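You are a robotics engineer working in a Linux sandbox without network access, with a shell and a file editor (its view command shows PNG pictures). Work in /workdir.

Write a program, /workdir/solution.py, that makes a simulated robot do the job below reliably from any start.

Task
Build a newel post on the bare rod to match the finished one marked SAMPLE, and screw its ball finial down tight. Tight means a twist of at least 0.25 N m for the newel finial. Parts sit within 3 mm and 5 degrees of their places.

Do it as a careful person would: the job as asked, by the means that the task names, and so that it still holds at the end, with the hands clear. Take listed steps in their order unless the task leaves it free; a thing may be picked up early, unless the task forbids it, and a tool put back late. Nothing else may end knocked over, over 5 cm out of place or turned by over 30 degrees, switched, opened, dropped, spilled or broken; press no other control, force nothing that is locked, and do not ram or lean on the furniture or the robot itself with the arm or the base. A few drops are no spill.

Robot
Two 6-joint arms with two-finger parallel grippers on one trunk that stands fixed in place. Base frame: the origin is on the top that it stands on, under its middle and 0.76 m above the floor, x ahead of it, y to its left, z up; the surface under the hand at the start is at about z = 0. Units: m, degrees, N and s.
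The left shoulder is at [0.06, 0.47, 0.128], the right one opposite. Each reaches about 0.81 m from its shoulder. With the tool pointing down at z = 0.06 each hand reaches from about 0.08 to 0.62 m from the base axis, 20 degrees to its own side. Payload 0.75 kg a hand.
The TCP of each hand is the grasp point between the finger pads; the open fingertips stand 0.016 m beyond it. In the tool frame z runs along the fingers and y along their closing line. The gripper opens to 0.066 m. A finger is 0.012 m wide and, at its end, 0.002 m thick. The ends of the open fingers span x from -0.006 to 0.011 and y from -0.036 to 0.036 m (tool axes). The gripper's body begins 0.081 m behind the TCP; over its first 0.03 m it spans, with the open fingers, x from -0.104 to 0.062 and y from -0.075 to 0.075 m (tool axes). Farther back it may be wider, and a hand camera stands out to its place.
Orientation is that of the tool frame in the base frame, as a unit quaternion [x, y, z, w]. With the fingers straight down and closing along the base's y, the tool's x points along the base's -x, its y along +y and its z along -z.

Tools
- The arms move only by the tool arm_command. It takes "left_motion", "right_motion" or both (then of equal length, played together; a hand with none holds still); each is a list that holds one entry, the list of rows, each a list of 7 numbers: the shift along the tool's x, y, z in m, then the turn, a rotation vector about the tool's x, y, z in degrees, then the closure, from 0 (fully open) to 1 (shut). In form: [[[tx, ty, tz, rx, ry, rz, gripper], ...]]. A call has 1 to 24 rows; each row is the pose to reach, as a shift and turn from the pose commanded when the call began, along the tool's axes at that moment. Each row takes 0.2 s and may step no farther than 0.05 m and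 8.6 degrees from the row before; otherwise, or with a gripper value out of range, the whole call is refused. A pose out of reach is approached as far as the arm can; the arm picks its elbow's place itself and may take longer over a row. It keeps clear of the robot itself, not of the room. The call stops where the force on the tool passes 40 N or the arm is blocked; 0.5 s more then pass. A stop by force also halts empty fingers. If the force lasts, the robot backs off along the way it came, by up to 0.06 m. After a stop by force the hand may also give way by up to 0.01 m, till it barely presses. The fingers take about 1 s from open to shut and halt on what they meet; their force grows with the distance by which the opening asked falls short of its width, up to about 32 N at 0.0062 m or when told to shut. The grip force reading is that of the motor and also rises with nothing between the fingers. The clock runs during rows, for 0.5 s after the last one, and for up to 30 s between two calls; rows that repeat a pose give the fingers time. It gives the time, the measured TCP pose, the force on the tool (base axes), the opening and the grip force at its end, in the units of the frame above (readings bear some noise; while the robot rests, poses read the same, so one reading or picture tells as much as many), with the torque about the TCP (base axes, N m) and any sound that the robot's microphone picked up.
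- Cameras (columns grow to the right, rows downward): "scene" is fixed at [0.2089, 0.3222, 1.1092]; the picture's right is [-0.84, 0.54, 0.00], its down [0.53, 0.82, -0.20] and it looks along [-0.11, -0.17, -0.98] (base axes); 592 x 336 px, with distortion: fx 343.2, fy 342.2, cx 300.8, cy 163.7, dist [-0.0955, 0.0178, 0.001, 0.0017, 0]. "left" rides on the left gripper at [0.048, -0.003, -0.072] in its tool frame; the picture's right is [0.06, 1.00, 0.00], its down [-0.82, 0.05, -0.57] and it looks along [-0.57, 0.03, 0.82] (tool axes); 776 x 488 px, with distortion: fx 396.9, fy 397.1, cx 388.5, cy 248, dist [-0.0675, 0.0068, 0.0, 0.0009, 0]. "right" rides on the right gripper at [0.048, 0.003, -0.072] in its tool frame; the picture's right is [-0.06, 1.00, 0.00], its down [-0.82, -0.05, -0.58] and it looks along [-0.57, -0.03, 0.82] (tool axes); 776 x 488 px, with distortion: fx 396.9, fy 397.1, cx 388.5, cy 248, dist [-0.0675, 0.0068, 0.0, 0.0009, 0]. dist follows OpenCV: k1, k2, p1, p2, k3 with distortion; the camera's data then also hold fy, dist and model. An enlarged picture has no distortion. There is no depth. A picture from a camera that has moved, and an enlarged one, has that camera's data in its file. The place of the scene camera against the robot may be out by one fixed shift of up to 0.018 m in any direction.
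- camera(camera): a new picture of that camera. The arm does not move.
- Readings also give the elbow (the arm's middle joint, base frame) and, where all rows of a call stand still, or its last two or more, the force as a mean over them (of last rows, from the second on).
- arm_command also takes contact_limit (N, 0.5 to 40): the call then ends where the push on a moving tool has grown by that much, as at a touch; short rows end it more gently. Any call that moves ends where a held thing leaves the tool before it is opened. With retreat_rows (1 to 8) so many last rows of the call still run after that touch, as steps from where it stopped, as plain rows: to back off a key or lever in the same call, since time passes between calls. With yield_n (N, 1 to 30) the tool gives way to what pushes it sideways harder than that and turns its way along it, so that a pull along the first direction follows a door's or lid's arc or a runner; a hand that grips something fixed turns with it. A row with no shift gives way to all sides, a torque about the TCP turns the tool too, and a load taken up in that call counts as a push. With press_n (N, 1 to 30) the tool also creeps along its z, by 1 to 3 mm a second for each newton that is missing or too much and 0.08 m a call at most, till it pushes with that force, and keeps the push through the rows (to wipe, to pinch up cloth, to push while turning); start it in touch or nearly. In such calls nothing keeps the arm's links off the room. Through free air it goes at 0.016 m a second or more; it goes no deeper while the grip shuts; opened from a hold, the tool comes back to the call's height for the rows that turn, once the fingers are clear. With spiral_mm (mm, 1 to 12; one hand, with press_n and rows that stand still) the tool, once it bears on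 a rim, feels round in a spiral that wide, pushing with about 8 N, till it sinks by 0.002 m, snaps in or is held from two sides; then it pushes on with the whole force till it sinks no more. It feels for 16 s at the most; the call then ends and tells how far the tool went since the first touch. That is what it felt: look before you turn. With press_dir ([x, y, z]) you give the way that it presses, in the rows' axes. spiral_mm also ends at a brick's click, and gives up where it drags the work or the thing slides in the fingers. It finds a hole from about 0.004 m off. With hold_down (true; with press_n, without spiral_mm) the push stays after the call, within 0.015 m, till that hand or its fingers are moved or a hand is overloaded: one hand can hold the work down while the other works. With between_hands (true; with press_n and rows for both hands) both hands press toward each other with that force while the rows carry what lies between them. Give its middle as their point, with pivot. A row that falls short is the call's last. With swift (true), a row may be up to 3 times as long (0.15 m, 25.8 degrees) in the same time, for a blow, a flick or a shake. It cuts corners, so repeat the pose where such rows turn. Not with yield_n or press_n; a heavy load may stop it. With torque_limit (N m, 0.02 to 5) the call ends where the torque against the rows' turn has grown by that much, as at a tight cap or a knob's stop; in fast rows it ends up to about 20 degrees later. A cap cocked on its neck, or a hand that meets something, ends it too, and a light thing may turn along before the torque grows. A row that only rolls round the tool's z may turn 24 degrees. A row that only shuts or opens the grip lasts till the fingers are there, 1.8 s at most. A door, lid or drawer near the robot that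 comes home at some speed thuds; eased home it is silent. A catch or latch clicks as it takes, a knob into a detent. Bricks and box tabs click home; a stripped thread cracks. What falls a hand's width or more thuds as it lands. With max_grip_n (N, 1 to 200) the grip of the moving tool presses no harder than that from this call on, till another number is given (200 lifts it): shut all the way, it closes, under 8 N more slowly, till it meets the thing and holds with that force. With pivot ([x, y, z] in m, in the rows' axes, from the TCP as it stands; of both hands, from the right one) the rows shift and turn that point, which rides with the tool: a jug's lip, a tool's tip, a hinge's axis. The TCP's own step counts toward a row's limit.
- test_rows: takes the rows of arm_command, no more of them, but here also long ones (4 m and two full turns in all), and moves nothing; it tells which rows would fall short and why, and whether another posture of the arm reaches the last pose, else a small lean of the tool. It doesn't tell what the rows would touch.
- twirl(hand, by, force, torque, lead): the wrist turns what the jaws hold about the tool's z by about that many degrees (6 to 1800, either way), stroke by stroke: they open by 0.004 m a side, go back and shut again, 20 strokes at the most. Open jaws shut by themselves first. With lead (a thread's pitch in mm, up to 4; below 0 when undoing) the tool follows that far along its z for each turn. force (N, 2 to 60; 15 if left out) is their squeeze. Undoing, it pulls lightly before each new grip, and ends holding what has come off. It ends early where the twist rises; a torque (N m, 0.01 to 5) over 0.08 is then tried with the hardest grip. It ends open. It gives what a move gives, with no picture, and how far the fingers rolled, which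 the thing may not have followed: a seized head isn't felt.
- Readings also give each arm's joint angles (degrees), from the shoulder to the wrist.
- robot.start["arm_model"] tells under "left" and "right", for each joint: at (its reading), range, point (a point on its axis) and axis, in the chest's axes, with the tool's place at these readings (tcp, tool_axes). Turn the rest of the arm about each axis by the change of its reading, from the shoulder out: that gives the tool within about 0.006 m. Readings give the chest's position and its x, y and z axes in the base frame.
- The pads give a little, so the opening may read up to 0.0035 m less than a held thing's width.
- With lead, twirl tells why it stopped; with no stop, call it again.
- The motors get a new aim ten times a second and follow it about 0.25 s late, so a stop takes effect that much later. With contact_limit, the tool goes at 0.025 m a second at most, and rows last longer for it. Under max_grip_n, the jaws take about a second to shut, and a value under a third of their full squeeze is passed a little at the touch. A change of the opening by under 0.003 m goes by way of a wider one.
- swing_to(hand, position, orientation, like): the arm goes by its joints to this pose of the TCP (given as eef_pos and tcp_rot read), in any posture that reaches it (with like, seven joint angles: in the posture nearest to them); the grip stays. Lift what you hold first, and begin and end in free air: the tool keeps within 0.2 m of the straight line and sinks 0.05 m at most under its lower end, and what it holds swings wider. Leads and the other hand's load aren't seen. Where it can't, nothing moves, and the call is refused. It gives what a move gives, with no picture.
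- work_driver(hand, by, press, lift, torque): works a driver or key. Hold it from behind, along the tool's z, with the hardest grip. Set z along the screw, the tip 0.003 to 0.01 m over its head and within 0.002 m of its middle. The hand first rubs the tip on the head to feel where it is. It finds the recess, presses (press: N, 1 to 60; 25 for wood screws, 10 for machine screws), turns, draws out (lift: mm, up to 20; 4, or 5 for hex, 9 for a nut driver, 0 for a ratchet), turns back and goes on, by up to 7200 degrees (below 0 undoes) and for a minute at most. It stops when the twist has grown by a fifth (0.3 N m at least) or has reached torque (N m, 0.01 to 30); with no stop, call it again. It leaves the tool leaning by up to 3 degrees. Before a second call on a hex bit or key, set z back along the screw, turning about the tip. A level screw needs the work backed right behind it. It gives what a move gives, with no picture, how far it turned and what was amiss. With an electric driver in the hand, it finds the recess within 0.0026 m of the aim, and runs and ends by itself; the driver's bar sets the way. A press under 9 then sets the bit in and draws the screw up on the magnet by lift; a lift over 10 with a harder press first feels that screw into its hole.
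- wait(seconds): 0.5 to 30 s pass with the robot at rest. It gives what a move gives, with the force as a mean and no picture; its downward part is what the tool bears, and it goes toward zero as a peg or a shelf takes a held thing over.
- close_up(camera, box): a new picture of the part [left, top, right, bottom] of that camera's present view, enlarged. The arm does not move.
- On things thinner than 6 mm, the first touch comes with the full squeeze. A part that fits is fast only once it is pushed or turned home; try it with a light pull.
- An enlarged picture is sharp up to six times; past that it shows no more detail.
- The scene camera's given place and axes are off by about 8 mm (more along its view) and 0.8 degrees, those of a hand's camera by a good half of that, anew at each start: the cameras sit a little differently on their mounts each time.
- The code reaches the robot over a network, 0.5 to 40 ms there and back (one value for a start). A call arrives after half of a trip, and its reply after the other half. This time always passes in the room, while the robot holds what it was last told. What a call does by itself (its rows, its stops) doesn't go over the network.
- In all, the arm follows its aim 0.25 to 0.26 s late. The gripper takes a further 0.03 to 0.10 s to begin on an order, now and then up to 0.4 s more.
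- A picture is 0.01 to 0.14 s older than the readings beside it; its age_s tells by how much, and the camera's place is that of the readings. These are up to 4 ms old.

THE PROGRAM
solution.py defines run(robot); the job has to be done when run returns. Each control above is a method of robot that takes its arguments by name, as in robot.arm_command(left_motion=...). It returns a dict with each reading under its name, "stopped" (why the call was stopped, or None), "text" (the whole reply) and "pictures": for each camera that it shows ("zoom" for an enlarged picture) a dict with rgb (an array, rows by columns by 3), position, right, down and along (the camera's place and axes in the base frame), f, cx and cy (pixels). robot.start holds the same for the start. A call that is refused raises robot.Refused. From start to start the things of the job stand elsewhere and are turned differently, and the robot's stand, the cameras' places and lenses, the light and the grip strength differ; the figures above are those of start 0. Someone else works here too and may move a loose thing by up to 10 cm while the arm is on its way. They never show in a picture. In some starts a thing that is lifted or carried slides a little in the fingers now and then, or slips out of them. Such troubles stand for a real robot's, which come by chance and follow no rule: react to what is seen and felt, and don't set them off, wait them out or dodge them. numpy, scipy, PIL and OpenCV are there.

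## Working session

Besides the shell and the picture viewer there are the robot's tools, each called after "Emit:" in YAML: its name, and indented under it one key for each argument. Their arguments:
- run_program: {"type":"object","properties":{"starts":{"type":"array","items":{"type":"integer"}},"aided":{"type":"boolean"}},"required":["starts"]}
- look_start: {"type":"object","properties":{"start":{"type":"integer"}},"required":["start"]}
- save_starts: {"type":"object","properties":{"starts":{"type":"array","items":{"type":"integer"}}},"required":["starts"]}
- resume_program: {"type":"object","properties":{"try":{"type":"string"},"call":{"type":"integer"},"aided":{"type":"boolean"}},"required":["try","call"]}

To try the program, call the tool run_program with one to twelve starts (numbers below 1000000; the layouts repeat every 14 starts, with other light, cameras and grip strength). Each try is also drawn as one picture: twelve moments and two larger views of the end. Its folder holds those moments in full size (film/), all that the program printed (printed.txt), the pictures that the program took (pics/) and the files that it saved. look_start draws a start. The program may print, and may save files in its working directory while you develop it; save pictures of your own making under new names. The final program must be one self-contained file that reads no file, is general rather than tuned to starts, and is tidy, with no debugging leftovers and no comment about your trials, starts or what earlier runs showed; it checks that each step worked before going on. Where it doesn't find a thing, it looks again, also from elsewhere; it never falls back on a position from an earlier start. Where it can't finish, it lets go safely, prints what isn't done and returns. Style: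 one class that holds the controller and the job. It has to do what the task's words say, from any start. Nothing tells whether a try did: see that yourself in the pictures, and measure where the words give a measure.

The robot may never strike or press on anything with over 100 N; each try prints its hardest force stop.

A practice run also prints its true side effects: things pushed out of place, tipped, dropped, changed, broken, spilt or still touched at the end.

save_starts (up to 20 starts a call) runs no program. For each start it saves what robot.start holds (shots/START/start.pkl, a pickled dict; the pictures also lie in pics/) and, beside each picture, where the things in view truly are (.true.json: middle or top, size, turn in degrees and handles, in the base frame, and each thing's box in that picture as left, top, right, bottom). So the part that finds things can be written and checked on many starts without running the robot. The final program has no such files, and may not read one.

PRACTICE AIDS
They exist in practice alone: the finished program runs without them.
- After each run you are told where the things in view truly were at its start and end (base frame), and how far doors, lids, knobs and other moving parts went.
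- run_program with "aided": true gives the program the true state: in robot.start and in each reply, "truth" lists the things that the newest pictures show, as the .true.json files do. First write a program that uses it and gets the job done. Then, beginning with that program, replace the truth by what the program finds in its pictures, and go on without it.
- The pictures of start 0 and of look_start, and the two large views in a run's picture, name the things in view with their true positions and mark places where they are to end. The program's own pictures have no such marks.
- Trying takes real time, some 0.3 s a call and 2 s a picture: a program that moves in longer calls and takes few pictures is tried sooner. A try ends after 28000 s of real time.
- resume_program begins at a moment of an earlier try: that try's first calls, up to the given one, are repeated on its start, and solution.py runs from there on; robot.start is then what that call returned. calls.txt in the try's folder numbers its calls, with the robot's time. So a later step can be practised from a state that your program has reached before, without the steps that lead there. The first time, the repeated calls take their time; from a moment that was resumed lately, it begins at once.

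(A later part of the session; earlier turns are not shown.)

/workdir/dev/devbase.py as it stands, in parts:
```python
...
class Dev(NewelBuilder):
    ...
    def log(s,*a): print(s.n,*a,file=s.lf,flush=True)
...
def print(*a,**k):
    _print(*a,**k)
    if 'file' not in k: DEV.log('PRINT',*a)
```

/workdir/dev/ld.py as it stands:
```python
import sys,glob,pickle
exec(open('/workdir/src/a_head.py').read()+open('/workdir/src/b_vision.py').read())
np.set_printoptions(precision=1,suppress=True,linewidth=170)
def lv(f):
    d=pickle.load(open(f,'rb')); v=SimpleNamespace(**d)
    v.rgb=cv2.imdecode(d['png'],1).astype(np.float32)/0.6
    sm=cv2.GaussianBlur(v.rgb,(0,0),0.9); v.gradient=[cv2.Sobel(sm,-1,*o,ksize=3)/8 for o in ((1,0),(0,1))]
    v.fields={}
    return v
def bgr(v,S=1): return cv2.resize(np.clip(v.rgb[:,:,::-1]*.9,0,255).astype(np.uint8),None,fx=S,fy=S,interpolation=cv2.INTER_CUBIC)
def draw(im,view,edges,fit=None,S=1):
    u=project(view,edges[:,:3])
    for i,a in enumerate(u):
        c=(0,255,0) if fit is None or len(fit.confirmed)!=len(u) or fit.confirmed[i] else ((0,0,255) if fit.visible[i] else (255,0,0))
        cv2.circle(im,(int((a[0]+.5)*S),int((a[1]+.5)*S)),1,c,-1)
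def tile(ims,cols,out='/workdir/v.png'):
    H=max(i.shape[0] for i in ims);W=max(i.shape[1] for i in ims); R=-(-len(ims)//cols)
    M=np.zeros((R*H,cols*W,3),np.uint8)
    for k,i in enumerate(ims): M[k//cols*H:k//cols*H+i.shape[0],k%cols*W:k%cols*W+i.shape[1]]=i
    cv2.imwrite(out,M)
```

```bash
        for count, spot in enumerate(spots):
            view = self.look_down(self.nearest_arm(spot), spot, 0.38, 40, 35 + 45 * (count % 2))
            self.check_loose(view)
            missing = [other for other in wanted if other not in self.loose]
            if missing:
                self.loose.update(find_parts(view, missing, spot, 0.2, [self.rod, self.sample, *self.loose.values()]))
            if name in self.loose and (count >= 2 or len(self.loose) == len(wanted)):
                return
        raise RuntimeError(f"the {name} wasn't found standing anywhere")

    # ------------------------------------------------------------ planning the grip

    def grip_pose(self, name, foot, tool):
        """The TCP's pose that holds a standing part, with the fingertips just off the ground."""
        tips = np.array([[-0.005, 0, 0.016], [0.010, 0, 0.016]]) - PINCH
        height = max(PARTS[name].grip, 0.001 - (tips @ tool[2]).min())
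        return foot + height * UP - tool @ PINCH, tool

    def opening_for(self, name):
        return min(2 * PARTS[name].radius + 0.016, FULL_OPENING)

    def plan_azimuth(self, arm, name):
        """The way the fingers point while they take the part down the rod."""
        def merit(azimuth):
            tool = leaning_tool(azimuth, THREADING_LEAN)
            room = min(self.room(arm, self.grip_pose(name, self.rod + height * UP, tool), self.opening_for(name), "post")
                       for height in np.linspace(top_of(self.stack) + 0.008, ROD_TOP + 0.03, 5))
            return min(room, 0.015) - 0.0001 * abs(azimuth - favourite)

        favourite = bearing(self.rod - arm.shoulder) - arm.side * 55
        return max(favourite + np.array(fan(5, 150)), key=merit)

    def plan_grip(self, arm, name, azimuth):
        """The tool's axes for picking a part up: with room, and as like those at the rod as can be."""
        at_rod = inverse_kinematics(arm, *self.grip_pose(name, self.rod + ROD_TOP * UP, leaning_tool(azimuth, THREADING_LEAN)))
        if at_rod is None:
            raise RuntimeError(f"the {arm.hand} arm doesn't reach the rod")
        plans = []
        for lean, way in itertools.product((THREADING_LEAN, 40, 35, 30, 25, 15, 5), range(0, 360, 5)):
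            point, tool = self.grip_pose(name, self.loose[name], leaning_tool(way, lean))
            room = self.room(arm, (point, tool), self.opening_for(name), name)
            if room > 0.002 and all(self.room(arm, (point + height * UP, tool), but=name) > 0.015 for height in (0.1, 0.2)):
                effort = np.abs(inverse_kinematics(arm, point, tool) - at_rod)[3:].max()
                plans.append((min(room, 0.014) - 0.00002 * effort + 0.00012 * lean, tool))
        if not plans:
            raise RuntimeError(f"there is no room to take hold of the {name}")
        return max(plans, key=lambda plan: plan[0])[1]

    # ------------------------------------------------------------ picking a part up

    def pick(self, arm, name, tool):
        """Come down on the part, looking again on the way, and lift it."""
        part, planned = PARTS[name], self.loose[name]
        arm.closure = 1 - self.opening_for(name) / FULL_OPENING
        self.travel(arm, *self.grip_pose(name, planned + 0.16 * UP, tool))
        for height, step, search in ((0.1, 0.03, 0.025), (0.04, 0.02, 0.006), (0.02, 0.007, 0.003), (0, 0.005, 0.003)):
            self.move(arm, *self.grip_pose(name, self.loose[name] + height * UP, tool), step)
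            view = self.look(arm)
            fit = fit_part(view, part, self.loose[name], search, 0.008)
            if fit.support < 0.45 or colour_match(view, part, fit.position) < 0.5:
                del self.loose[name]
                raise RuntimeError(f"the {name} isn't where it was")
            self.loose[name] = fit.position
            if self.room(arm, self.grip_pose(name, fit.position, tool), but=name) < 0:
                raise RuntimeError(f"the {name} stands too close to something for this grip")
        self.settle(arm, *self.grip_pose(name, self.loose[name], tool), 0.002)
        width = self.set_jaws(arm, 0)
        if abs(width + 0.001 - 2 * part.radius) > 0.005:
            raise RuntimeError(f"the jaws closed to {1000 * width:.0f} mm on the {name}")
        home = fit_part(self.look(arm), part, self.loose.pop(name), 0.004, 0.004).position
        tcp, tool = self.pose(arm)
        arm.held = SimpleNamespace(name=name, position=tool.T @ (home - tcp), axes=tool.T, width=width,
                                   home=(tcp, tool), threaded=False)
        self.doubt_sag(arm, 0.1)
        self.rise(arm, tcp[2] + 0.18)
        self.check_hold(arm)

    def check_hold(self, arm):
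        if self.reading(arm, "gripper_width") < arm.held.width - 0.008:
            name, arm.held = arm.held.name, None
            raise RuntimeError(f"the {name} slipped out of the fingers")

    def held_pose(self, arm):
        tcp, tool = self.pose(arm)
        return tcp + tool @ arm.held.position, tool @ arm.held.axes

    def hold_at(self, arm, foot, axes):
        """Take note that the held part has this pose now."""
        tcp, tool = self.pose(arm)
        arm.held.position, arm.held.axes = tool.T @ (foot - tcp), tool.T @ axes

    def carrying_pose(self, arm, foot, azimuth):
        """The TCP's pose that puts the held part upright with its foot at this point."""
        axis = arm.held.axes[:, 2]
        across = unit(np.array([0.0, 1.0, 0.0]) - axis * axis[1])
        tool = turn("z", azimuth) @ np.stack([np.cross(axis, across), -across, axis])
        return foot - tool @ arm.held.position, tool

    # ------------------------------------------------------------ putting it on the rod

    def watch_held(self, arm, slide, tilt, tip_shows=True):
        """Have the other hand's camera measure the held part against the rod's tip. Says whether it could."""
        watcher, part = self.other(arm), PARTS[arm.held.name]
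        foot, axes = self.held_pose(arm)
        view = self.look_closely(watcher, watcher.post.tip + 0.02 * UP, 0.065)
        if tip_shows:
            tip = fit_tip(view, watcher.post.tip, self.stack)
            if tip.support > 0.5:
                watcher.post.tip = tip.position
        expected = watcher.post.tip + foot - arm.post.tip
        fit = fit_from_side(view, part, expected, axes, slide, tilt)
        if fit.support < 0.35:
            return False
        toward, *seen = side_axes(view, expected)
        tool = self.pose(arm)[1]
        forward = np.stack([heading(tool_angles(tool)[0]), UP], 1)
        shift = forward @ np.linalg.solve(seen @ forward, seen @ (fit.position - expected))
        spin = to_rotvec(fit.axes @ axes.T) @ toward * (tool[:, 1] @ toward) * tool[:, 1]
        self.hold_at(arm, foot + shift, from_rotvec(spin) @ axes)
        return True

    def thread(self, arm, azimuth):
        """Bring the held part over the rod and feel it onto the tip."""
        watcher, tip = self.other(arm), arm.post.tip
        entry, push = (0.002, 0.008) if arm.held.name == FINIAL else (0.008, 0.013)
        self.travel(arm, *self.carrying_pose(arm, tip + 0.04 * UP, azimuth))
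        self.check_hold(arm)
        before = watcher.post.position
        if not self.sight_post(watcher, self.look(watcher)) or np.linalg.norm(watcher.post.position - before) > 0.005:
            raise RuntimeError("the plate isn't where it was")
        self.move(arm, *self.carrying_pose(arm, tip + 0.025 * UP, azimuth), 0.005)
        self.watch_held(arm, 0.014, 14)
        for nudge in (0, 0.002, -0.002, 0.004, -0.004):
            target = tip + nudge * heading(azimuth + 90)
            self.move(arm, *self.carrying_pose(arm, target + 0.012 * UP, azimuth), 0.005)
            self.check_hold(arm)
            self.watch_held(arm, 0.006, 6)
            self.settle(arm, *self.carrying_pose(arm, target + 0.005 * UP, azimuth))
            self.move(arm, *self.carrying_pose(arm, target - push * UP, azimuth), 0.002, free=False)
            self.check_hold(arm)
            seen = self.watch_held(arm, 0.005, 4, tip_shows=False)
            foot = self.held_pose(arm)[0]
            if tip[2] - foot[2] > entry and (seen or arm.held.name != FINIAL):
                arm.held.threaded, arm.post.tip = True, np.array([*foot[:2], tip[2]])
                return
            self.move(arm, *self.carrying_pose(arm, target + 0.016 * UP, azimuth), 0.005)
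        raise RuntimeError(f"the {arm.held.name} didn't go onto the rod")

    def on_rod(self, arm, height):
        """The point on the rod at this height over the bench."""
        return arm.post.tip + (height - ROD_TOP) * UP

    def slide_down(self, arm, height, azimuth):
        """Take the threaded part down to this height, or as far as there is room for the hand."""
        start = self.held_pose(arm)[0][2] - self.on_rod(arm, 0)[2]
        for level in np.linspace(start, height, int(abs(start - height) / 0.035) + 2)[1:]:
            foot = self.on_rod(arm, level)
            self.move(arm, *self.carrying_pose(arm, foot, azimuth), 0.005, free=False)
            if self.held_pose(arm)[0][2] > foot[2] + 0.008:
                raise RuntimeError(f"the {arm.held.name} stuck on the rod")

    def pivot_held(self, arm, lean):
        """With the part on the rod and the grip eased, lean the fingers further about their pads."""
        tcp, tool = self.pose(arm)
        foot, _ = self.held_pose(arm)
        azimuth, start = tool_angles(tool)
        pads = foot + UP * np.clip((tcp + tool @ PINCH - foot)[2], 0, PARTS[arm.held.name].height)
        pinch = tool.T @ (pads - tcp)
        self.set_jaws(arm, 0, 5)
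        tools = [leaning_tool(azimuth, angle) for angle in np.linspace(start, lean, int(abs(lean - start) / 1.5) + 2)]
        self.follow(arm, [(pads - axes @ pinch, axes) for axes in tools[1:]], free=False)
        self.set_jaws(arm, 0)
        self.hold_at(arm, foot, np.eye(3))

    def lower(self, arm, azimuth):
        """Take the threaded part down to its seat, with the fingers leaning so that the rod passes the hand."""
        seat = top_of(self.stack)
        point, tool = self.carrying_pose(arm, self.on_rod(arm, seat), azimuth)
        if gap_to_posts(HAND_BODY @ tool.T + point, [(*arm.post.tip[:2], ROD_RADIUS, arm.post.tip[2])]) < 0.005:
            self.slide_down(arm, ROD_TOP - PARTS[arm.held.name].height - 0.008, azimuth)
            self.pivot_held(arm, THREADING_LEAN + 1)
        self.slide_down(arm, seat, azimuth)

    def free_hand(self, arm):
        """Let go of what the hand holds, on the rod or else where it came from, and back away."""
        held = arm.held
        if held and not held.threaded:
            point, tool = held.home
            self.rise(arm, point[2] + 0.16)
            self.travel(arm, point + 0.16 * UP, tool)
            self.move(arm, point + 0.02 * UP, tool, 0.015)
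            self.move(arm, point, tool, 0.003, free=False)
            self.loose[held.name] = self.held_pose(arm)[0]
        self.set_jaws(arm, self.opening_for(held.name) if held else FULL_OPENING)
        arm.held = None
        self.doubt_sag(arm, 0.1)
        point, tool = self.pose(arm)
        if held and held.threaded:
            self.move(arm, point - 0.06 * tool[:, 2], tool, 0.008)
        arm.closure = 0.0
        self.rise(arm, 0.27)

    def height_on_rod(self, watcher, name):
        """How far the part sits above its seat, as seen from the side; None if it isn't there."""
        part = PARTS[name]
        seat = watcher.post.position + top_of(self.stack) * watcher.post.axes[:, 2]
        view = self.look_closely(watcher, seat + part.grip * UP, 0.065)
        fit = fit_from_side(view, part, seat + 0.005 * UP, np.eye(3), 0.01, 0)
        if fit.support < 0.5 or colour_match(view, part, fit.position) < 0.5:
            return None
        return fit.position[2] - seat[2]

    def is_fitted(self, watcher, name, azimuth):
        """Whether the part rests on its seat, or the finial on the rod's tip."""
        for change in (0, 25, -25):
            self.watch_post(watcher, azimuth + change)
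            height = self.height_on_rod(watcher, name)
            if height is not None and height < (0.0125 if name == FINIAL else 0.003):
                return True
        return False

    def fit(self, name):
        """Put the next part on the rod, starting over whenever something goes amiss."""
        for _ in range(ATTEMPTS):
            self.survey(name)
            arm = self.nearest_arm(self.loose[name])
            azimuth = self.plan_azimuth(arm, name)
            watcher, sideways = self.other(arm), azimuth + arm.side * 90
            try:
                tool = self.plan_grip(arm, name, azimuth)
                self.watch_post(watcher, sideways)
                self.sight_tip(arm, azimuth, tool_angles(tool)[1])
                self.pick(arm, name, tool)
                self.thread(arm, azimuth)
                if name != FINIAL:
                    self.lower(arm, azimuth)
            except RuntimeError as trouble:
                print(f"Setback: {trouble}.")
            self.free_hand(arm)
            if name not in self.loose and self.is_fitted(watcher, name, sideways):
                self.stack.append(name)
                return
        raise RuntimeError(f"the {name} couldn't be fitted")

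    # ------------------------------------------------------------ the job

    def build(self):
        self.find_posts()
        for arm in self.arms:
            self.calibrate(arm)
            self.park(arm)
        self.read_sample()
        for name in self.order:
            self.fit(name)
E
python3 - <<'E'
s=open('/workdir/src/a_head.py').read()
s=s.replace("from scipy.spatial.transform","from scipy.spatial.distance import cdist\nfrom scipy.spatial.transform")
s=s.replace("BOARD_TOP = 0.015\nBORE_RIM = 0.0075\n","BOARD_TOP, BORE_RIM, POST_RADIUS = 0.015, 0.0075, 0.03\n")
s=s.replace("THREADING_LEAN, CLEAR_HEIGHT = 44, 0.36\n","THREADING_LEAN, CLEAR_HEIGHT = 44, 0.36\nATTEMPTS = 6\n")
s=s.replace('''def leaning_tool(''','''def fan(step, widest):
    """Angles to both sides of 0, the smallest first."""
    return sorted(range(-widest, widest + 1, step), key=abs)


def straight_line(start, end, step, angle):
    """Poses on the straight way between two poses, at most this step and this angle apart."""
    spin = to_rotvec(start[1].T @ end[1])
    count = int(max(np.linalg.norm(end[0] - start[0]) / step, np.linalg.norm(spin) / angle)) + 1
    return [(start[0] + (end[0] - start[0]) * t, start[1] @ from_rotvec(spin * t))
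            for t in np.arange(1, count + 1) / count]


def leaning_tool(''',1)
s=s.replace('''def finger_points(opening):''','''def surface_points(part):
    """Points on a cylinder round the part, in its own axes."""
    return np.array([part.radius * heading(angle) + height * UP
                     for angle in range(0, 360, 30) for height in (0, part.height)])


@functools.cache
def finger_points(opening):''')
open('/workdir/src/a_head.py','w').write(s.rstrip('\n')+'\n\n\n')
s=open('/workdir/src/b_vision.py').read()
s=s.replace('''def find_post(view, centre, half, stack, doubt):''','''def is_post(fit):
    return fit is not None and fit.support > 0.6 and fit.rod_support > 0.55


def find_post(view, centre, half, stack, doubt):''').replace("        if fit.support > 0.6 and fit.rod_support > 0.55:\n            return fit\n    return None","        if is_post(fit):\n            return fit\n    return None")
open('/workdir/src/b_vision.py','w').write(s)
E
cat > dev/devbase.py <<'E'

import pickle, time, inspect, traceback, os
np.set_printoptions(precision=1,suppress=True,linewidth=200)
def who(): return '>'.join(f.function for f in inspect.stack(0)[::-1] if f.function in STEPS)
STEPS=('find_posts calibrate read_sample survey watch_post sight_tip pick thread lower free_hand is_fitted height_on_rod watch_held pivot_held travel settle rise set_jaws tighten centre_on_ball stroke park').split()
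class Dev(NewelBuilder):
    def __init__(s,robot,state=None):
        global DEV; DEV=s; s.n=0; s.jf=open('joints.log','w'); s.lf=open('dev.log','w'); s.tr={}; s.t0=time.time()
        if state is None: super().__init__(robot)
        else:
            s.__dict__.update(state); s.robot=robot; robot.start={**s.start0,**{k:v for k,v in robot.start.items() if k not in('pictures',)}}
        s.upd(robot.start)
    def checkpoint(s,tag):
        d={k:v for k,v in vars(s).items() if k not in ('jf','lf','robot','t0','last')}; d['start0']=getattr(s,'start0',s.robot.start)
        d['readings']={k:v for k,v in s.readings.items() if k!='pictures'}
        pickle.dump(d,open('state_%03d_%s.pkl'%(s.n,tag.replace(' ','_')),'wb'))
    def upd(s,r):
        for t in r.get('truth') or []:
            if t['name'].startswith('newel'):
                n=t['name'][6:]; old=s.tr.get(n); s.tr[n]=t
                if old and (np.linalg.norm(np.subtract(old['centre'],t['centre']))>.0025 or abs(old['tilt']-t['tilt'])>2) and not any(a.held and a.held.name==n for a in s.arms): s.log('MOVED',n,old['centre'],'->',t['centre'],'tilt',t['tilt'],'yaw',t['yaw'])
    def log(s,*a): print(s.n,*a,file=s.lf,flush=True)
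    def call(s,control,**k):
        try: r=super().call(control,**k)
        finally: s.n+=1
        s.upd(r); s.last=r
        if 'left_eef_pos' in r and control not in ('camera','close_up'):
            h=k.get('hand') or ('right' if 'right_motion' in k else 'left')
            a=s.arms[h=='right']; p,R=s.pose(a)
            extra=[l for l in r['text'].split('\n') if not l.startswith(('t:','left_','right_','chest','left joints','right joints'))]
            s.log(who(),h[0],'t',r['t'],'p',p*1000,'az %.0f lean %.1f'%tool_angles(R),'F',r[h+'_contact_force'],'Mz',r[h+'_moment'][2],'w %.1f'%(1000*r[h+'_gripper_width']),r[h+'_finger_force'],{x:y for x,y in k.items() if x not in ('left_motion','right_motion','position','orientation','like','hand')} or '',' | '.join(extra))
        return r
    def send(s,arm,poses,**o):
        q0=s.joints(arm); r=super().send(arm,poses,**o); c=inverse_kinematics(arm,*arm.command)
        if c is not None: print(s.n,arm.hand[0],s.readings['t'],int(bool(r)),len(poses),*np.round(np.r_[q0,c,s.joints(arm)],3),file=s.jf,flush=True)
        return r
    def calibrated(s,arm,picture):
        v=super().calibrated(arm,picture); d={k:x for k,x in vars(v).items() if k not in ('gradient','rgb','fields')}
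        d['png']=cv2.imencode('.png',np.clip(v.rgb*0.6,0,255).astype(np.uint8))[1]; d['truth']=dict(s.tr); d['stack']=list(s.stack); d['hand']=arm.hand; d['tool']=s.pose(arm)
        s.vn='%03d_%s'%(s.n,who().replace('>','-')); pickle.dump(d,open('view_%s.pkl'%s.vn,'wb')); return v
    def show(s,*names):
        s.call('camera',camera='scene')
        s.log('TRUTH',*[(n,s.tr[n]['centre'],s.tr[n]['tilt'],s.tr[n]['yaw']) for n in names if n in s.tr])
    def watch_held(s,arm,*a,**k):
        f0,a0=s.held_pose(arm); r=super().watch_held(arm,*a,**k); f,A=s.held_pose(arm); n=arm.held.name
        tr=''
        if n in s.tr and 'foot plate' in s.tr: tr=(np.r_[s.tr[n]['centre'][:2],s.tr[n]['foot_top_z'][0]]-np.r_[s.tr['foot plate']['centre'][:2],ROD_TOP])*1000,s.tr[n]['tilt']
        s.log('WATCH',r,'corr',(f-f0)*1000,to_rotvec(A@a0.T),'foot-tip',(f-arm.post.tip)*1000,'tilt %.1f'%np.degrees(np.arccos(A[2,2])),'true',tr); return r
    def fit(s,name):
        s.checkpoint(name); s.log('=====',name,'real %.0f'%(time.time()-s.t0)); super().fit(name)
    def calibrate_joints(s,arm,*a):
        r=super().calibrate_joints(arm,*a); s.log('CAL',r,arm.offsets,arm.mount_twist,arm.mount*1000,s.rod*1000); return r
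    def plan_grip(s,arm,name,az):
        t=super().plan_grip(arm,name,az); s.log('PLAN',name,'rod az %.0f'%az,'grip %.0f %.0f'%tool_angles(t),'room %.1f'%(1000*s.room(arm,s.grip_pose(name,s.loose[name],t),s.opening_for(name),name))); return t
    def survey(s,name):
        super().survey(name); s.log('LOOSE',{n:(np.round(p*1000).astype(int).tolist(),int(1000*np.linalg.norm(p[:2]-s.tr[n]['centre'][:2])) if n in s.tr else '') for n,p in s.loose.items()})

def traced(name,fmt):
    f=globals()[name]
    def g(*a):
        r=f(*a); DEV.log(name,fmt(r,a))
        pickle.dump([x for x in a[1:]],open('args_%s_%s.pkl'%(DEV.vn,name),'wb'))
        return r
    globals()[name]=g
traced('fit_part',lambda f,a:'%s %.2f col %.1f'%(f.position*1000,f.support,colour_match(a[0],a[1],f.position)))
traced('fit_post',lambda f,a:'%s tip %s yaw %.1f %.2f %.2f'%(f.position*1000,f.tip*1000,bearing(f.axes[:,0]),f.support,f.rod_support))
traced('fit_tip',lambda f,a:'%s %.2f'%((f.position-a[1])*1000,f.support))
traced('fit_from_side',lambda f,a:'%s %s %.2f col %.1f'%((f.position-a[2])*1000,to_rotvec(f.axes@a[3].T),f.support,colour_match(a[0],a[1],f.position)))
traced('fit_sample',lambda f,a:'%s %.2f'%(f[0]==list(PARTS) or f[0],f[1]))
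traced('find_plates',lambda r,a:[(f.position*1000,round(f.support,2)) for f in r])
traced('find_label',lambda r,a:r)
_print=print
def print(*a,**k):
    _print(*a,**k)
    if 'file' not in k: DEV.log('PRINT',*a)
E
cat > dev/e13.py <<'E'
def run(robot):
    d=Dev(robot)
    try: d.build()
    except RuntimeError as e: print('FAILED',e); d.log(traceback.format_exc())
    d.checkpoint('end'); d.show(*PARTS,'foot plate'); print('real %.0f'%(time.time()-d.t0))
E
./mk.sh dev/e13.py && python3 -m pyflakes solution.py 2>&1 | head
```

```text
python3.13: No module named pyflakes
```

Emit:
run_program:
  starts: [1]
  aided: true

```text
start 1: the program ran to its end; ended at 199 s after 98 calls; force stops 0; side effects: none; picture: runs/019_start1/film.png
truly, at the start (base frame, m): newel foot plate middle [0.139, -0.016, 0.118], turned -84.0 degrees; newel foot cover middle [0.09, 0.125, 0.026], turned -90.0 degrees; newel tube middle [0.16, 0.285, 0.043], turned -90.0 degrees; newel collar middle [0.03, 0.285, 0.023], turned -90.0 degrees; newel urn middle [0.16, 0.2, 0.045], turned -90.0 degrees; newel bead middle [0.078, 0.22, 0.038], turned -90.0 degrees; newel neck ring middle [0.015, 0.165, 0.023], turned -90.0 degrees; newel finial middle [0.17, 0.115, 0.045], turned -90.0 degrees; gear wheel middle [0.512, -0.521, 0.04], turned -90.0 degrees; cement flake middle [0.394, -0.38, 0.002], turned 29.0 degrees; cement flake middle [0.458, -0.39, 0.002], turned 71.0 degrees; cement flake middle [0.448, -0.354, 0.002], turned 48.0 degrees; cement flake middle [0.487, -0.335, 0.002], turned 35.0 degrees; wire end middle [0.461, -0.314, 0.001], turned -47.0 degrees; cement flake middle [0.426, -0.3, 0.002], turned 13.0 degrees; rusty plate middle [0.296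, -0.332, 0.002], turned -90.0 degrees
truly, at the end (base frame, m): newel foot plate middle [0.139, -0.016, 0.118], turned -84.0 degrees; newel foot cover middle [0.116, 0.184, 0.026], turned -99.0 degrees; newel tube middle [0.16, 0.285, 0.043], turned -90.0 degrees; newel collar middle [0.03, 0.285, 0.023], turned -90.0 degrees; newel urn middle [0.16, 0.2, 0.045], turned -90.0 degrees; newel bead middle [0.078, 0.221, 0.038], turned -89.0 degrees; newel neck ring middle [0.015, 0.165, 0.023], turned -90.0 degrees; newel finial middle [0.174, 0.116, 0.045], turned -97.0 degrees; finished sample post middle [0.116, -0.305, 0.143], turned -77.0 degrees; angle iron middle [0.299, -0.159, 0.018], turned 171.0 degrees; scrap plate middle [0.296, -0.242, 0.002], turned -90.0 degrees; stone chip middle [0.31, -0.12, 0.008], turned -59.0 degrees; stone chip middle [0.298, -0.084, 0.007], turned -33.0 degrees; stone chip middle [0.349, -0.123, 0.005], turned -80.0 degrees; rusty plate middle [0.296, -0.332, 0.002], turned -90.0 degrees; stone chip middle [0.345, -0.091, 0.004], turned 16.0 degrees
Setback: the left arm was stopped: stopped in row 10 (left hand): the held thing left the tool; the commanded pose is now the measured one.
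Setback: the foot cover isn't where it was.
Setback: there is no room to take hold of the foot cover.
Setback: there is no room to take hold of the foot cover.
Setback: there is no room to take hold of the foot cover.
Setback: there is no room to take hold of the foot cover.
FAILED the foot cover couldn't be fitted
real 247
```

```bash
cd /workdir && cut -c1-250 runs/019_start1/dev.log
```

```text
1 find_posts>rise l t 1.4 p [260.6 405.6 363.8] az 180 lean -0.8 F [-6.1, 2.6, -10.4] Mz -0.01 w 65.9 0.1  
2 find_posts>rise r t 3.6 p [ 392.2 -470.   366.3] az 180 lean -0.8 F [-11.7, -0.2, -13.5] Mz 0.02 w 66.1 0.1  
3 find_posts>travel l t 9.0 p [167.3 187.8 386.8] az -122 lean 28.5 F [-3.6, 7.6, -8.7] Mz -0.07 w 65.9 0.1  
4 find_posts>travel l t 10.3 p [131.8 161.  393.8] az -114 lean 34.3 F [-4.0, 7.5, -9.0] Mz -0.1 w 65.9 0.0  
5 find_label None
5 find_plates [(array([115.7, -33.2,   8.4]), np.float64(0.97))]
6 find_posts>park>travel l t 16.7 p [343.  361.1 365.2] az -163 lean -1.0 F [-10.8, 2.4, -10.0] Mz 0.01 w 65.9 0.0  
7 find_posts>park>travel l t 19.0 p [359.5 469.6 361.7] az 180 lean -0.1 F [-10.3, -1.1, -12.8] Mz 0.0 w 65.9 0.1  
8 find_posts>travel r t 24.4 p [ 238.2 -205.1  385. ] az 131 lean 20.6 F [7.9, 5.7, 11.0] Mz 0.12 w 66.1 0.0  
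9 find_posts>travel r t 26.7 p [ 129.7 -162.8  394.1] az 114 lean 34.1 F [6.1, 6.7, 10.3] Mz 0.16 w 66.1 0.0  
10 find_label [ 0.  -0.3  0. ]
10 find_plates [(array([103.2, -24.4,   4.5]), np.float64(0.98)), (array([  86.9, -315.2,    6.6]), np.float64(0.78))]
11 find_posts>park>travel r t 33.2 p [ 345.1 -360.4  363.8] az 163 lean -0.6 F [-9.5, -1.3, -12.8] Mz -0.05 w 66.1 0.0  
12 find_posts>park>travel r t 35.6 p [ 362.  -470.4  359.2] az 180 lean 0.4 F [-10.7, -0.3, -13.3] Mz -0.04 w 66.1 0.0  
13 calibrate>travel l t 41.1 p [295.8 118.8 325.6] az -133 lean 19.0 F [0.4, 0.0, 6.8] Mz -0.11 w 65.9 0.0  
14 calibrate>travel l t 44.0 p [126.1  -4.2 318.5] az -110 lean 39.2 F [1.3, -1.2, 5.5] Mz -0.12 w 65.9 0.1  
15 fit_post [125.1 -28.4   1.3] tip [129.1 -20.3 238.1] yaw 3.9 1.00 1.00
16 calibrate>travel l t 48.4 p [172.7 -16.5 290.3] az -152 lean 44.9 F [-10.7, 17.0, -9.7] Mz 0.26 w 65.9 0.1  
17 fit_post [124.  -26.2   5. ] tip [131.4 -13.6 241.6] yaw 4.0 0.98 0.98
18 calibrate>travel l t 52.3 p [101.2 -75.1 277.7] az -128 lean 24.9 F [-3.6, 19.8, -9.6] Mz -0.13 w 65.9 0.1  
19 fit_post [125.  -23.1  -3.2] tip [131.9 -16.6 233.6] yaw 3.2 0.98 0.98
19 CAL True [-0.   0.  -0.  -2.5  0.4  1.7] [-0.1 -0.2 -0. ] [ 44.8  -8.4 -76.4] [145.  -12.2   0. ]
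20 park>travel l t 59.3 p [395.9 281.8 347. ] az -163 lean -0.6 F [11.2, -5.8, 5.7] Mz 0.05 w 65.9 0.0  
21 park>travel l t 62.2 p [357.1 468.  366.2] az 180 lean -1.0 F [11.7, -0.9, 9.4] Mz -0.02 w 65.9 0.1  
22 calibrate>travel r t 67.6 p [ 301.7 -143.5  323.2] az 128 lean 20.7 F [2.0, 0.9, 7.2] Mz 0.1 w 66.1 0.0  
23 calibrate>travel r t 70.4 p [165.6 -34.2 316. ] az 104 lean 39.1 F [1.8, 1.8, 5.8] Mz 0.15 w 66.1 0.1  
24 fit_post [113.2 -25.    6.4] tip [131.3 -22.5 242.7] yaw 5.8 1.00 1.00
25 calibrate>travel r t 74.9 p [161.5 -36.7 289.5] az 153 lean 44.9 F [-9.6, -12.5, -8.1] Mz -0.23 w 66.1 0.0  
26 fit_post [121.8 -22.1  13.4] tip [138.9 -23.8 249.8] yaw 6.2 1.00 1.00
27 calibrate>travel r t 78.9 p [101.   25.1 275.9] az 127 lean 24.6 F [-2.5, -16.3, -7.8] Mz 0.14 w 66.1 0.0  
28 fit_post [118.8 -32.3   1.3] tip [136.1 -25.4 237.6] yaw 5.8 0.93 0.76
28 CAL True [ 0.  -0.2  0.  -4.1 -2.1  0.2] [-0.  -0.1  0. ] [ 44.8   5.1 -70.1] [155.1 -20.4   0. ]
29 park>travel r t 85.6 p [ 350.9 -328.3  395.7] az 167 lean -9.7 F [10.8, 5.4, 11.5] Mz -0.07 w 66.1 0.1  
30 park>travel r t 88.2 p [ 358.  -468.2  366. ] az -180 lean -1.3 F [1.6, 0.7, 4.6] Mz -0.01 w 66.1 0.1  
31 read_sample>travel r t 93.5 p [ 343.7 -312.7  268.3] az -44 lean -14.7 F [2.1, 1.1, 4.9] Mz -0.11 w 66.1 0.1  
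32 read_sample>travel r t 96.5 p [ 299.7 -245.4  221.3] az 19 lean -34.1 F [2.6, 1.1, 3.9] Mz -0.12 w 66.1 0.1  
33 find_plates [(array([ 124.9, -307.1,    1.3]), np.float64(0.94))]
33 fit_sample True 0.78
33 ===== foot cover real 107
34 survey>survey>travel l t 102.8 p [217.2 222.7 308. ] az -130 lean 26.9 F [8.1, -5.3, 8.0] Mz -0.11 w 65.9 0.1  
35 survey>survey>travel l t 105.0 p [132.6 186.  291.4] az -114 lean 39.8 F [6.1, -5.5, 6.5] Mz -0.14 w 65.9 0.2  
36 LOOSE {'foot cover': ([90, 126, 0], 0), 'tube': ([162, 290, 15], 4), 'collar': ([32, 289, 15], 4), 'urn': ([163, 205, 15], 5), 'bead': ([81, 224, 15], 4), 'neck ring': ([11, 167, 0], 4), 'finial': ([324, 286, 0], 230)}
36 PLAN foot cover rod az -134 grip 150 35 room 15.6
37 watch_post>travel r t 112.2 p [ 309.3 -179.2  223.2] az -43 lean -33.7 F [8.3, 5.3, 3.0] Mz 0.24 w 66.1 0.0  
38 fit_post [156.6 -15.4   1.2] tip [157.7 -19.6 238.2] yaw 3.8 0.88 0.82
39 sight_tip>travel l t 116.7 p [179.8   4.4 271.7] az -134 lean 34.3 F [-7.0, 13.2, -8.2] Mz 0.2 w 65.9 0.1  
40 fit_post [144.5 -12.6   0.1] tip [145.  -12.  237.1] yaw 6.1 0.98 0.98
41 pick>travel l t 121.4 p [ 97.3 121.7 176.5] az 150 lean 34.8 F [0.7, -0.4, 3.7] Mz 0.2 w 65.9 0.1  
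42 pick l t 122.3 p [ 96.5 121.8 117.2] az 150 lean 35.2 F [1.0, -2.2, 4.5] Mz -0.03 w 65.9 0.1  
43 fit_part [ 93.9 129.1   8.1] 0.82 col 1.0
44 pick l t 123.9 p [ 99.5 125.8  65. ] az 150 lean 34.9 F [0.3, -2.7, 4.3] Mz -0.02 w 65.9 0.0  
45 fit_part [ 94.  127.3  11.8] 0.70 col 1.0
46 pick l t 125.3 p [101.  123.9  48.5] az 150 lean 34.9 F [1.0, -1.2, 4.9] Mz -0.1 w 65.9 0.0  
47 fit_part [ 94.9 127.5  14.5] 0.76 col 1.0
48 pick l t 127.0 p [100.9 122.   39.1] az 151 lean 34.7 F [0.2, -3.5, 21.8] Mz -0.02 w 65.9 0.0  
49 fit_part [ 94.6 127.2  15.8] 0.87 col 1.0
50 pick>settle l t 128.3 p [100.8 122.4  38.7] az 151 lean 34.6 F [-0.3, 0.2, 21.5] Mz 0.13 w 65.9 0.0  
51 pick>settle l t 129.3 p [100.8 122.5  38.6] az 151 lean 34.7 F [-1.1, 2.5, 23.1] Mz 0.08 w 65.9 0.0  
52 pick>settle l t 130.2 p [100.5 122.8  38.5] az 151 lean 34.7 F [-2.5, 2.5, 24.4] Mz 0.24 w 65.9 0.1  
53 MOVED finial [0.17, 0.115, 0.045] -> [0.17, 0.112, 0.045] tilt 0 yaw -89.0
53 pick>set_jaws l t 131.8 p [101.9 123.8  38.3] az 151 lean 34.7 F [-0.7, 6.0, 25.4] Mz 0.43 w 58.2 33.1 {'max_grip_n': 200} 
54 fit_part [ 94.7 128.1  16.1] 0.81 col 1.0
55 pick>rise l t 134.7 p [101.9 121.4 176.5] az 150 lean 34.9 F [1.6, -2.5, 4.6] Mz -0.02 w 0.0 17.7  stopped in row 10 (left hand): the held thing left the tool; the commanded pose is now the measured one
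55 PRINT Setback: the left arm was stopped: stopped in row 10 (left hand): the held thing left the tool; the commanded pose is now the measured one.
56 free_hand>rise l t 135.6 p [ 99.5 120.2 191.1] az 149 lean 36.1 F [-2.3, 3.1, -6.9] Mz 0.1 w 0.0 17.7  
57 free_hand>travel l t 136.8 p [102.5 121.7 195.1] az 151 lean 35.0 F [1.1, -4.9, -5.5] Mz 0.07 w 0.0 17.9  
58 free_hand l t 139.3 p [101.7 123.9  56.9] az 151 lean 34.8 F [1.7, -1.9, 5.1] Mz -0.14 w 0.0 17.8  
59 free_hand l t 141.3 p [101.1 122.2  40.7] az 151 lean 34.8 F [1.6, -2.3, 11.6] Mz -0.14 w 0.0 17.8  
60 MOVED finial [0.17, 0.112, 0.045] -> [0.174, 0.116, 0.045] tilt 0 yaw -96.0
60 free_hand>set_jaws l t 143.5 p [ 98.6 121.8  37.7] az 151 lean 35.2 F [-0.7, -1.9, 5.5] Mz -0.06 w 66.0 0.1 {'max_grip_n': 200} 
61 free_hand>rise l t 146.4 p [ 98.8 123.  268.5] az 151 lean 35.2 F [-6.1, 13.7, -7.6] Mz 0.1 w 65.9 0.1  
62 survey>survey>travel l t 151.6 p [134.1 242.7 295.8] az -111 lean 40.9 F [6.3, -5.3, 6.8] Mz -0.17 w 65.9 0.2  
63 LOOSE {'tube': ([162, 290, 15], 4), 'collar': ([32, 289, 15], 4), 'urn': ([163, 205, 15], 5), 'bead': ([81, 224, 15], 3), 'neck ring': ([11, 167, 0], 4), 'finial': ([324, 286, 0], 226), 'foot cover': ([179, 113, 15], 94)}
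63 PLAN foot cover rod az -135 grip -175 40 room 16.6
64 watch_post>travel r t 154.5 p [ 299.2 -174.2  219.2] az -45 lean -33.7 F [12.9, 7.7, 4.2] Mz 0.25 w 66.1 0.0  
65 fit_post [156.7 -15.7   1. ] tip [157.1 -19.9 238. ] yaw 3.9 0.90 0.82
66 sight_tip>travel l t 158.8 p [177.1   3.8 274.3] az -135 lean 39.7 F [-5.4, 12.1, -5.5] Mz 0.07 w 65.9 0.0  
67 fit_post [144.4 -12.5  -0. ] tip [145.  -12.3 237. ] yaw 6.1 0.98 0.98
68 pick>travel l t 162.1 p [186.2 112.  189.4] az -175 lean 39.6 F [-0.2, -1.7, 3.4] Mz 0.2 w 65.9 0.0  
69 pick l t 163.1 p [185.4 112.4 132. ] az -175 lean 39.8 F [-0.1, -0.7, 3.9] Mz -0.09 w 65.9 0.0  
70 fit_part [171.8 123.1  16.4] 0.43 col 1.0
70 PRINT Setback: the foot cover isn't where it was.
71 free_hand>set_jaws l t 164.8 p [185.  113.  130.5] az -175 lean 39.9 F [1.1, -1.9, 4.8] Mz -0.1 w 65.9 0.1 {'max_grip_n': 200} 
72 free_hand>rise l t 166.8 p [185.7 113.2 267.3] az -175 lean 39.9 F [-6.6, 9.7, -6.6] Mz 0.14 w 65.9 0.1  
73 is_fitted>watch_post>travel r t 167.9 p [ 298.  -173.4  223.6] az -45 lean -33.8 F [-3.6, -1.3, -8.0] Mz -0.2 w 66.1 0.1  
74 fit_post [156.2 -15.6   1.4] tip [157.3 -19.4 238.4] yaw 3.9 0.90 0.82
75 fit_from_side [ 4.7  4.5 -9. ] [ 0.7 -0.1  0. ] 0.07 col 1.0
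76 is_fitted>watch_post>travel r t 172.2 p [362.9 -96.4 217.7] az -20 lean -34.5 F [-19.0, -15.4, -8.6] Mz -0.21 w 66.1 0.0  
77 fit_post [155.5 -16.7   1.7] tip [155.7 -19.2 238.7] yaw 3.9 0.95 0.84
78 fit_from_side [1.  1.8 8.6] [ 0.3 -0.7 -0. ] 0.06 col 1.0
79 is_fitted>watch_post>travel r t 177.4 p [ 260.2 -211.3  226.1] az -60 lean -34.1 F [10.3, 5.6, 4.1] Mz 0.25 w 66.1 0.0  
80 fit_post [157.9 -17.2   3.3] tip [157.5 -20.5 240.3] yaw 4.0 0.88 0.70
81 fit_from_side [6.9 3.7 6.6] [ 0.2  0.2 -0. ] 0.10 col 1.0
82 survey>survey>travel l t 182.7 p [138.5 259.3 295.3] az -108 lean 40.8 F [5.7, -5.7, 5.9] Mz 0.03 w 65.9 0.0  
83 LOOSE {'tube': ([162, 290, 15], 4), 'collar': ([32, 289, 15], 4), 'urn': ([163, 205, 15], 5), 'bead': ([81, 224, 15], 3), 'neck ring': ([11, 167, 0], 4), 'finial': ([324, 286, 0], 226), 'foot cover': ([115, 183, 0], 1)}
83 PRINT Setback: there is no room to take hold of the foot cover.
84 free_hand>set_jaws l t 185.4 p [139.  259.7 294.9] az -108 lean 40.8 F [4.1, -5.7, 3.8] Mz 0.11 w 65.9 0.2 {'max_grip_n': 200} 
85 free_hand>rise l t 186.2 p [139.  260.2 295.2] az -108 lean 40.9 F [5.1, -4.5, 6.0] Mz -0.18 w 65.9 0.0  
86 survey>survey>travel l t 187.6 p [141.1 247.7 289.8] az -109 lean 40.0 F [-3.4, 6.2, -5.4] Mz -0.2 w 65.9 0.0  
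87 LOOSE {'tube': ([162, 290, 15], 4), 'collar': ([32, 289, 15], 4), 'urn': ([163, 205, 15], 5), 'bead': ([81, 224, 15], 3), 'neck ring': ([11, 167, 0], 4), 'finial': ([324, 286, 0], 226), 'foot cover': ([115, 183, 0], 1)}
87 PRINT Setback: there is no room to take hold of the foot cover.
88 free_hand>set_jaws l t 189.6 p [141.3 247.4 290.2] az -109 lean 40.0 F [-2.7, 5.2, -4.2] Mz -0.22 w 65.9 0.0 {'max_grip_n': 200} 
89 free_hand>rise l t 190.4 p [142.5 246.7 289.9] az -109 lean 39.9 F [-6.7, 2.9, -7.6] Mz 0.01 w 65.9 0.1  
90 survey>survey>travel l t 191.5 p [138.6 250.4 290.8] az -109 lean 40.1 F [7.2, -3.9, 6.2] Mz -0.02 w 65.9 0.1  
91 LOOSE {'tube': ([162, 290, 15], 4), 'collar': ([32, 289, 15], 4), 'urn': ([163, 205, 15], 5), 'bead': ([81, 224, 15], 3), 'neck ring': ([11, 167, 0], 4), 'finial': ([324, 286, 0], 226), 'foot cover': ([115, 183, 0], 1)}
91 PRINT Setback: there is no room to take hold of the foot cover.
92 free_hand>set_jaws l t 193.7 p [138.3 250.6 290.5] az -109 lean 40.1 F [5.8, -3.4, 5.3] Mz -0.04 w 65.9 0.1 {'max_grip_n': 200} 
93 free_hand>rise l t 194.4 p [138.4 250.8 290.6] az -109 lean 40.1 F [5.0, -7.1, 5.6] Mz 0.24 w 65.9 0.0  
94 survey>survey>travel l t 195.6 p [138.8 249.2 291.5] az -109 lean 40.0 F [-3.3, 6.6, -6.4] Mz -0.23 w 65.9 0.1  
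95 LOOSE {'tube': ([162, 290, 15], 4), 'collar': ([32, 289, 15], 4), 'urn': ([163, 205, 15], 5), 'bead': ([81, 224, 15], 3), 'neck ring': ([11, 167, 0], 4), 'finial': ([324, 286, 0], 226), 'foot cover': ([115, 183, 0], 1)}
95 PRINT Setback: there is no room to take hold of the foot cover.
96 free_hand>set_jaws l t 197.7 p [138.9 248.9 292.1] az -109 lean 39.9 F [-3.5, 5.7, -4.5] Mz -0.19 w 65.9 0.1 {'max_grip_n': 200} 
97 free_hand>rise l t 198.5 p [139.2 248.7 292. ] az -109 lean 39.9 F [-3.3, 5.6, -6.8] Mz -0.17 w 65.9 0.0  
97 PRINT FAILED the foot cover couldn't be fitted
97 Traceback (most recent call last):
  File "solution.py", line 1394, in run
    try: d.build()
         ~~~~~~~^^
  File "solution.py", line 1316, in build
    self.fit(name)
    ~~~~~~~~^^^^^^
  File "solution.py", line 1366, in fit
    s.checkpoint(name); s.log('=====',name,'real %.0f'%(time.time()-s.t0)); super().fit(name)
                                                                            ~~~~~~~~~~~^^^^^^
  File "solution.py", line 1305, in fit
    raise RuntimeError(f"the {name} couldn't be fitted")
RuntimeError: the foot cover couldn't be fitted

98 TRUTH ('foot cover', [0.116, 0.184, 0.026], 0, -99.0) ('tube', [0.16, 0.285, 0.043], 0, -90.0) ('collar', [0.03, 0.285, 0.023], 0, -90.0) ('urn', [0.16, 0.2, 0.045], 0, -90.0) ('bead', [0.078, 0.221, 0.038], 0, -89.0) ('neck ring', [0.015, 0.165, 
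98 PRINT real 247
```

View /workdir/runs/019_start1/film.png

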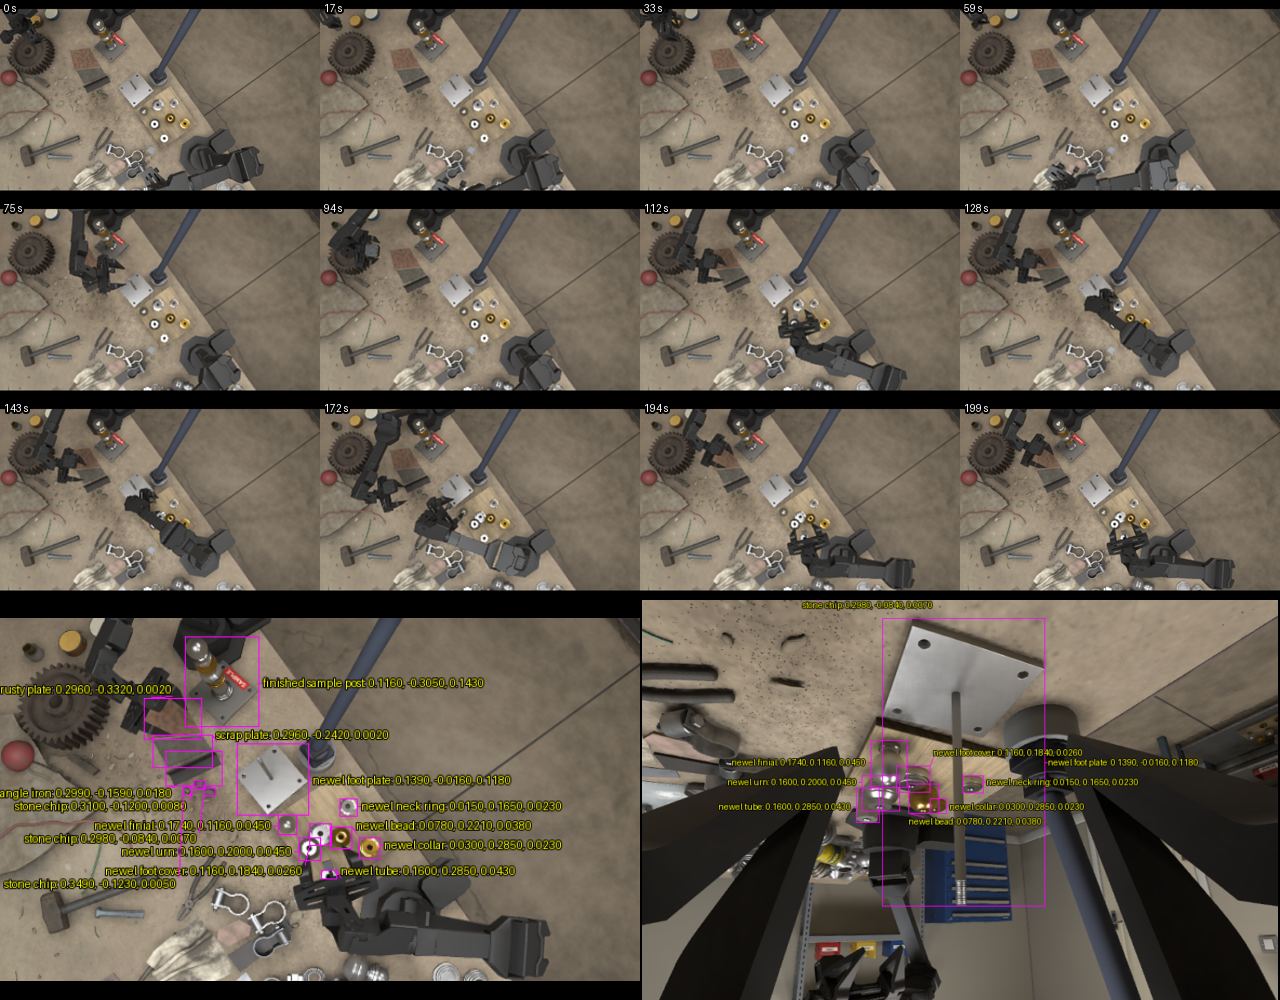

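```bash
cd /workdir && cat > /tmp/a.py <<'E'
exec(open('/workdir/dev/ld.py').read())
fs=glob.glob('/workdir/runs/019_start1/view_036*')+sorted(glob.glob('/workdir/runs/016_start*/view_016*'))[:5:2]+glob.glob('/workdir/runs/016_start24/view_018*')
ims=[]
for f in fs[:4]:
    v=lv(f); s=cv2.GaussianBlur(v.rgb,(0,0),1.5)+8; r,g,b=np.moveaxis(np.log(s),-1,0)
    c=np.dstack([r-b,g-(r+b)/2]); ok=(v.blind==0)&(s.mean(2)>70); m=np.median(c[ok],0); print(m)
    d=c-m; im=np.dstack([128-600*d[...,0],128+1200*d[...,1],128+600*d[...,0]]).clip(0,255).astype(np.uint8)
    ims+=[bgr(v),im]
tile(ims,2)
E
python3 /tmp/a.py; grep -n "w 0\.\|left the" runs/011_start5/dev.log | head -3 | cut -c1-250;  grep -n -B4 -m1 "w 0\." runs/011_start5/dev.log | cut -c1-200
```

```text
[0.2 0. ]
[0.2 0.1]
[0.3 0.1]
[0.4 0. ]
29:22 arm_command l t 18.4 p [ 85.3 131.4 136.9] az -99 lean 24.6 F [0.7, 2.2, -1.8] w 28.1 0.0  stopped in row 5 (left hand): the held thing left the tool; the commanded pose is now the measured one
33:25 arm_command l t 20.7 p [ 87.6 131.  281.2] az -99 lean 23.9 F [-1.0, 8.8, -8.4] w 0.1 21.4  
39:26 arm_command l t 22.4 p [184.8  42.3 283.8] az -125 lean 24.1 F [-7.4, 12.0, -9.4] w 0.1 21.0  
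29-22 arm_command l t 18.4 p [ 85.3 131.4 136.9] az -99 lean 24.6 F [0.7, 2.2, -1.8] w 28.1 0.0  stopped in row 5 (left hand): the held thing left the tool; the commanded pose is now the measured one
30-23 TRUTH ('foot cover', [0.091, 0.125, 0.026], 0, -86.0)
31-24 fit foot cover [ 85.3 126.6 119.7] sup 0.33 sc 0.15 tilt [-1.  -1.5  0.3]
32-24 in hand [-2.9 -0.7 17.7]
33:25 arm_command l t 20.7 p [ 87.6 131.  281.2] az -99 lean 23.9 F [-1.0, 8.8, -8.4] w 0.1 21.4  
```

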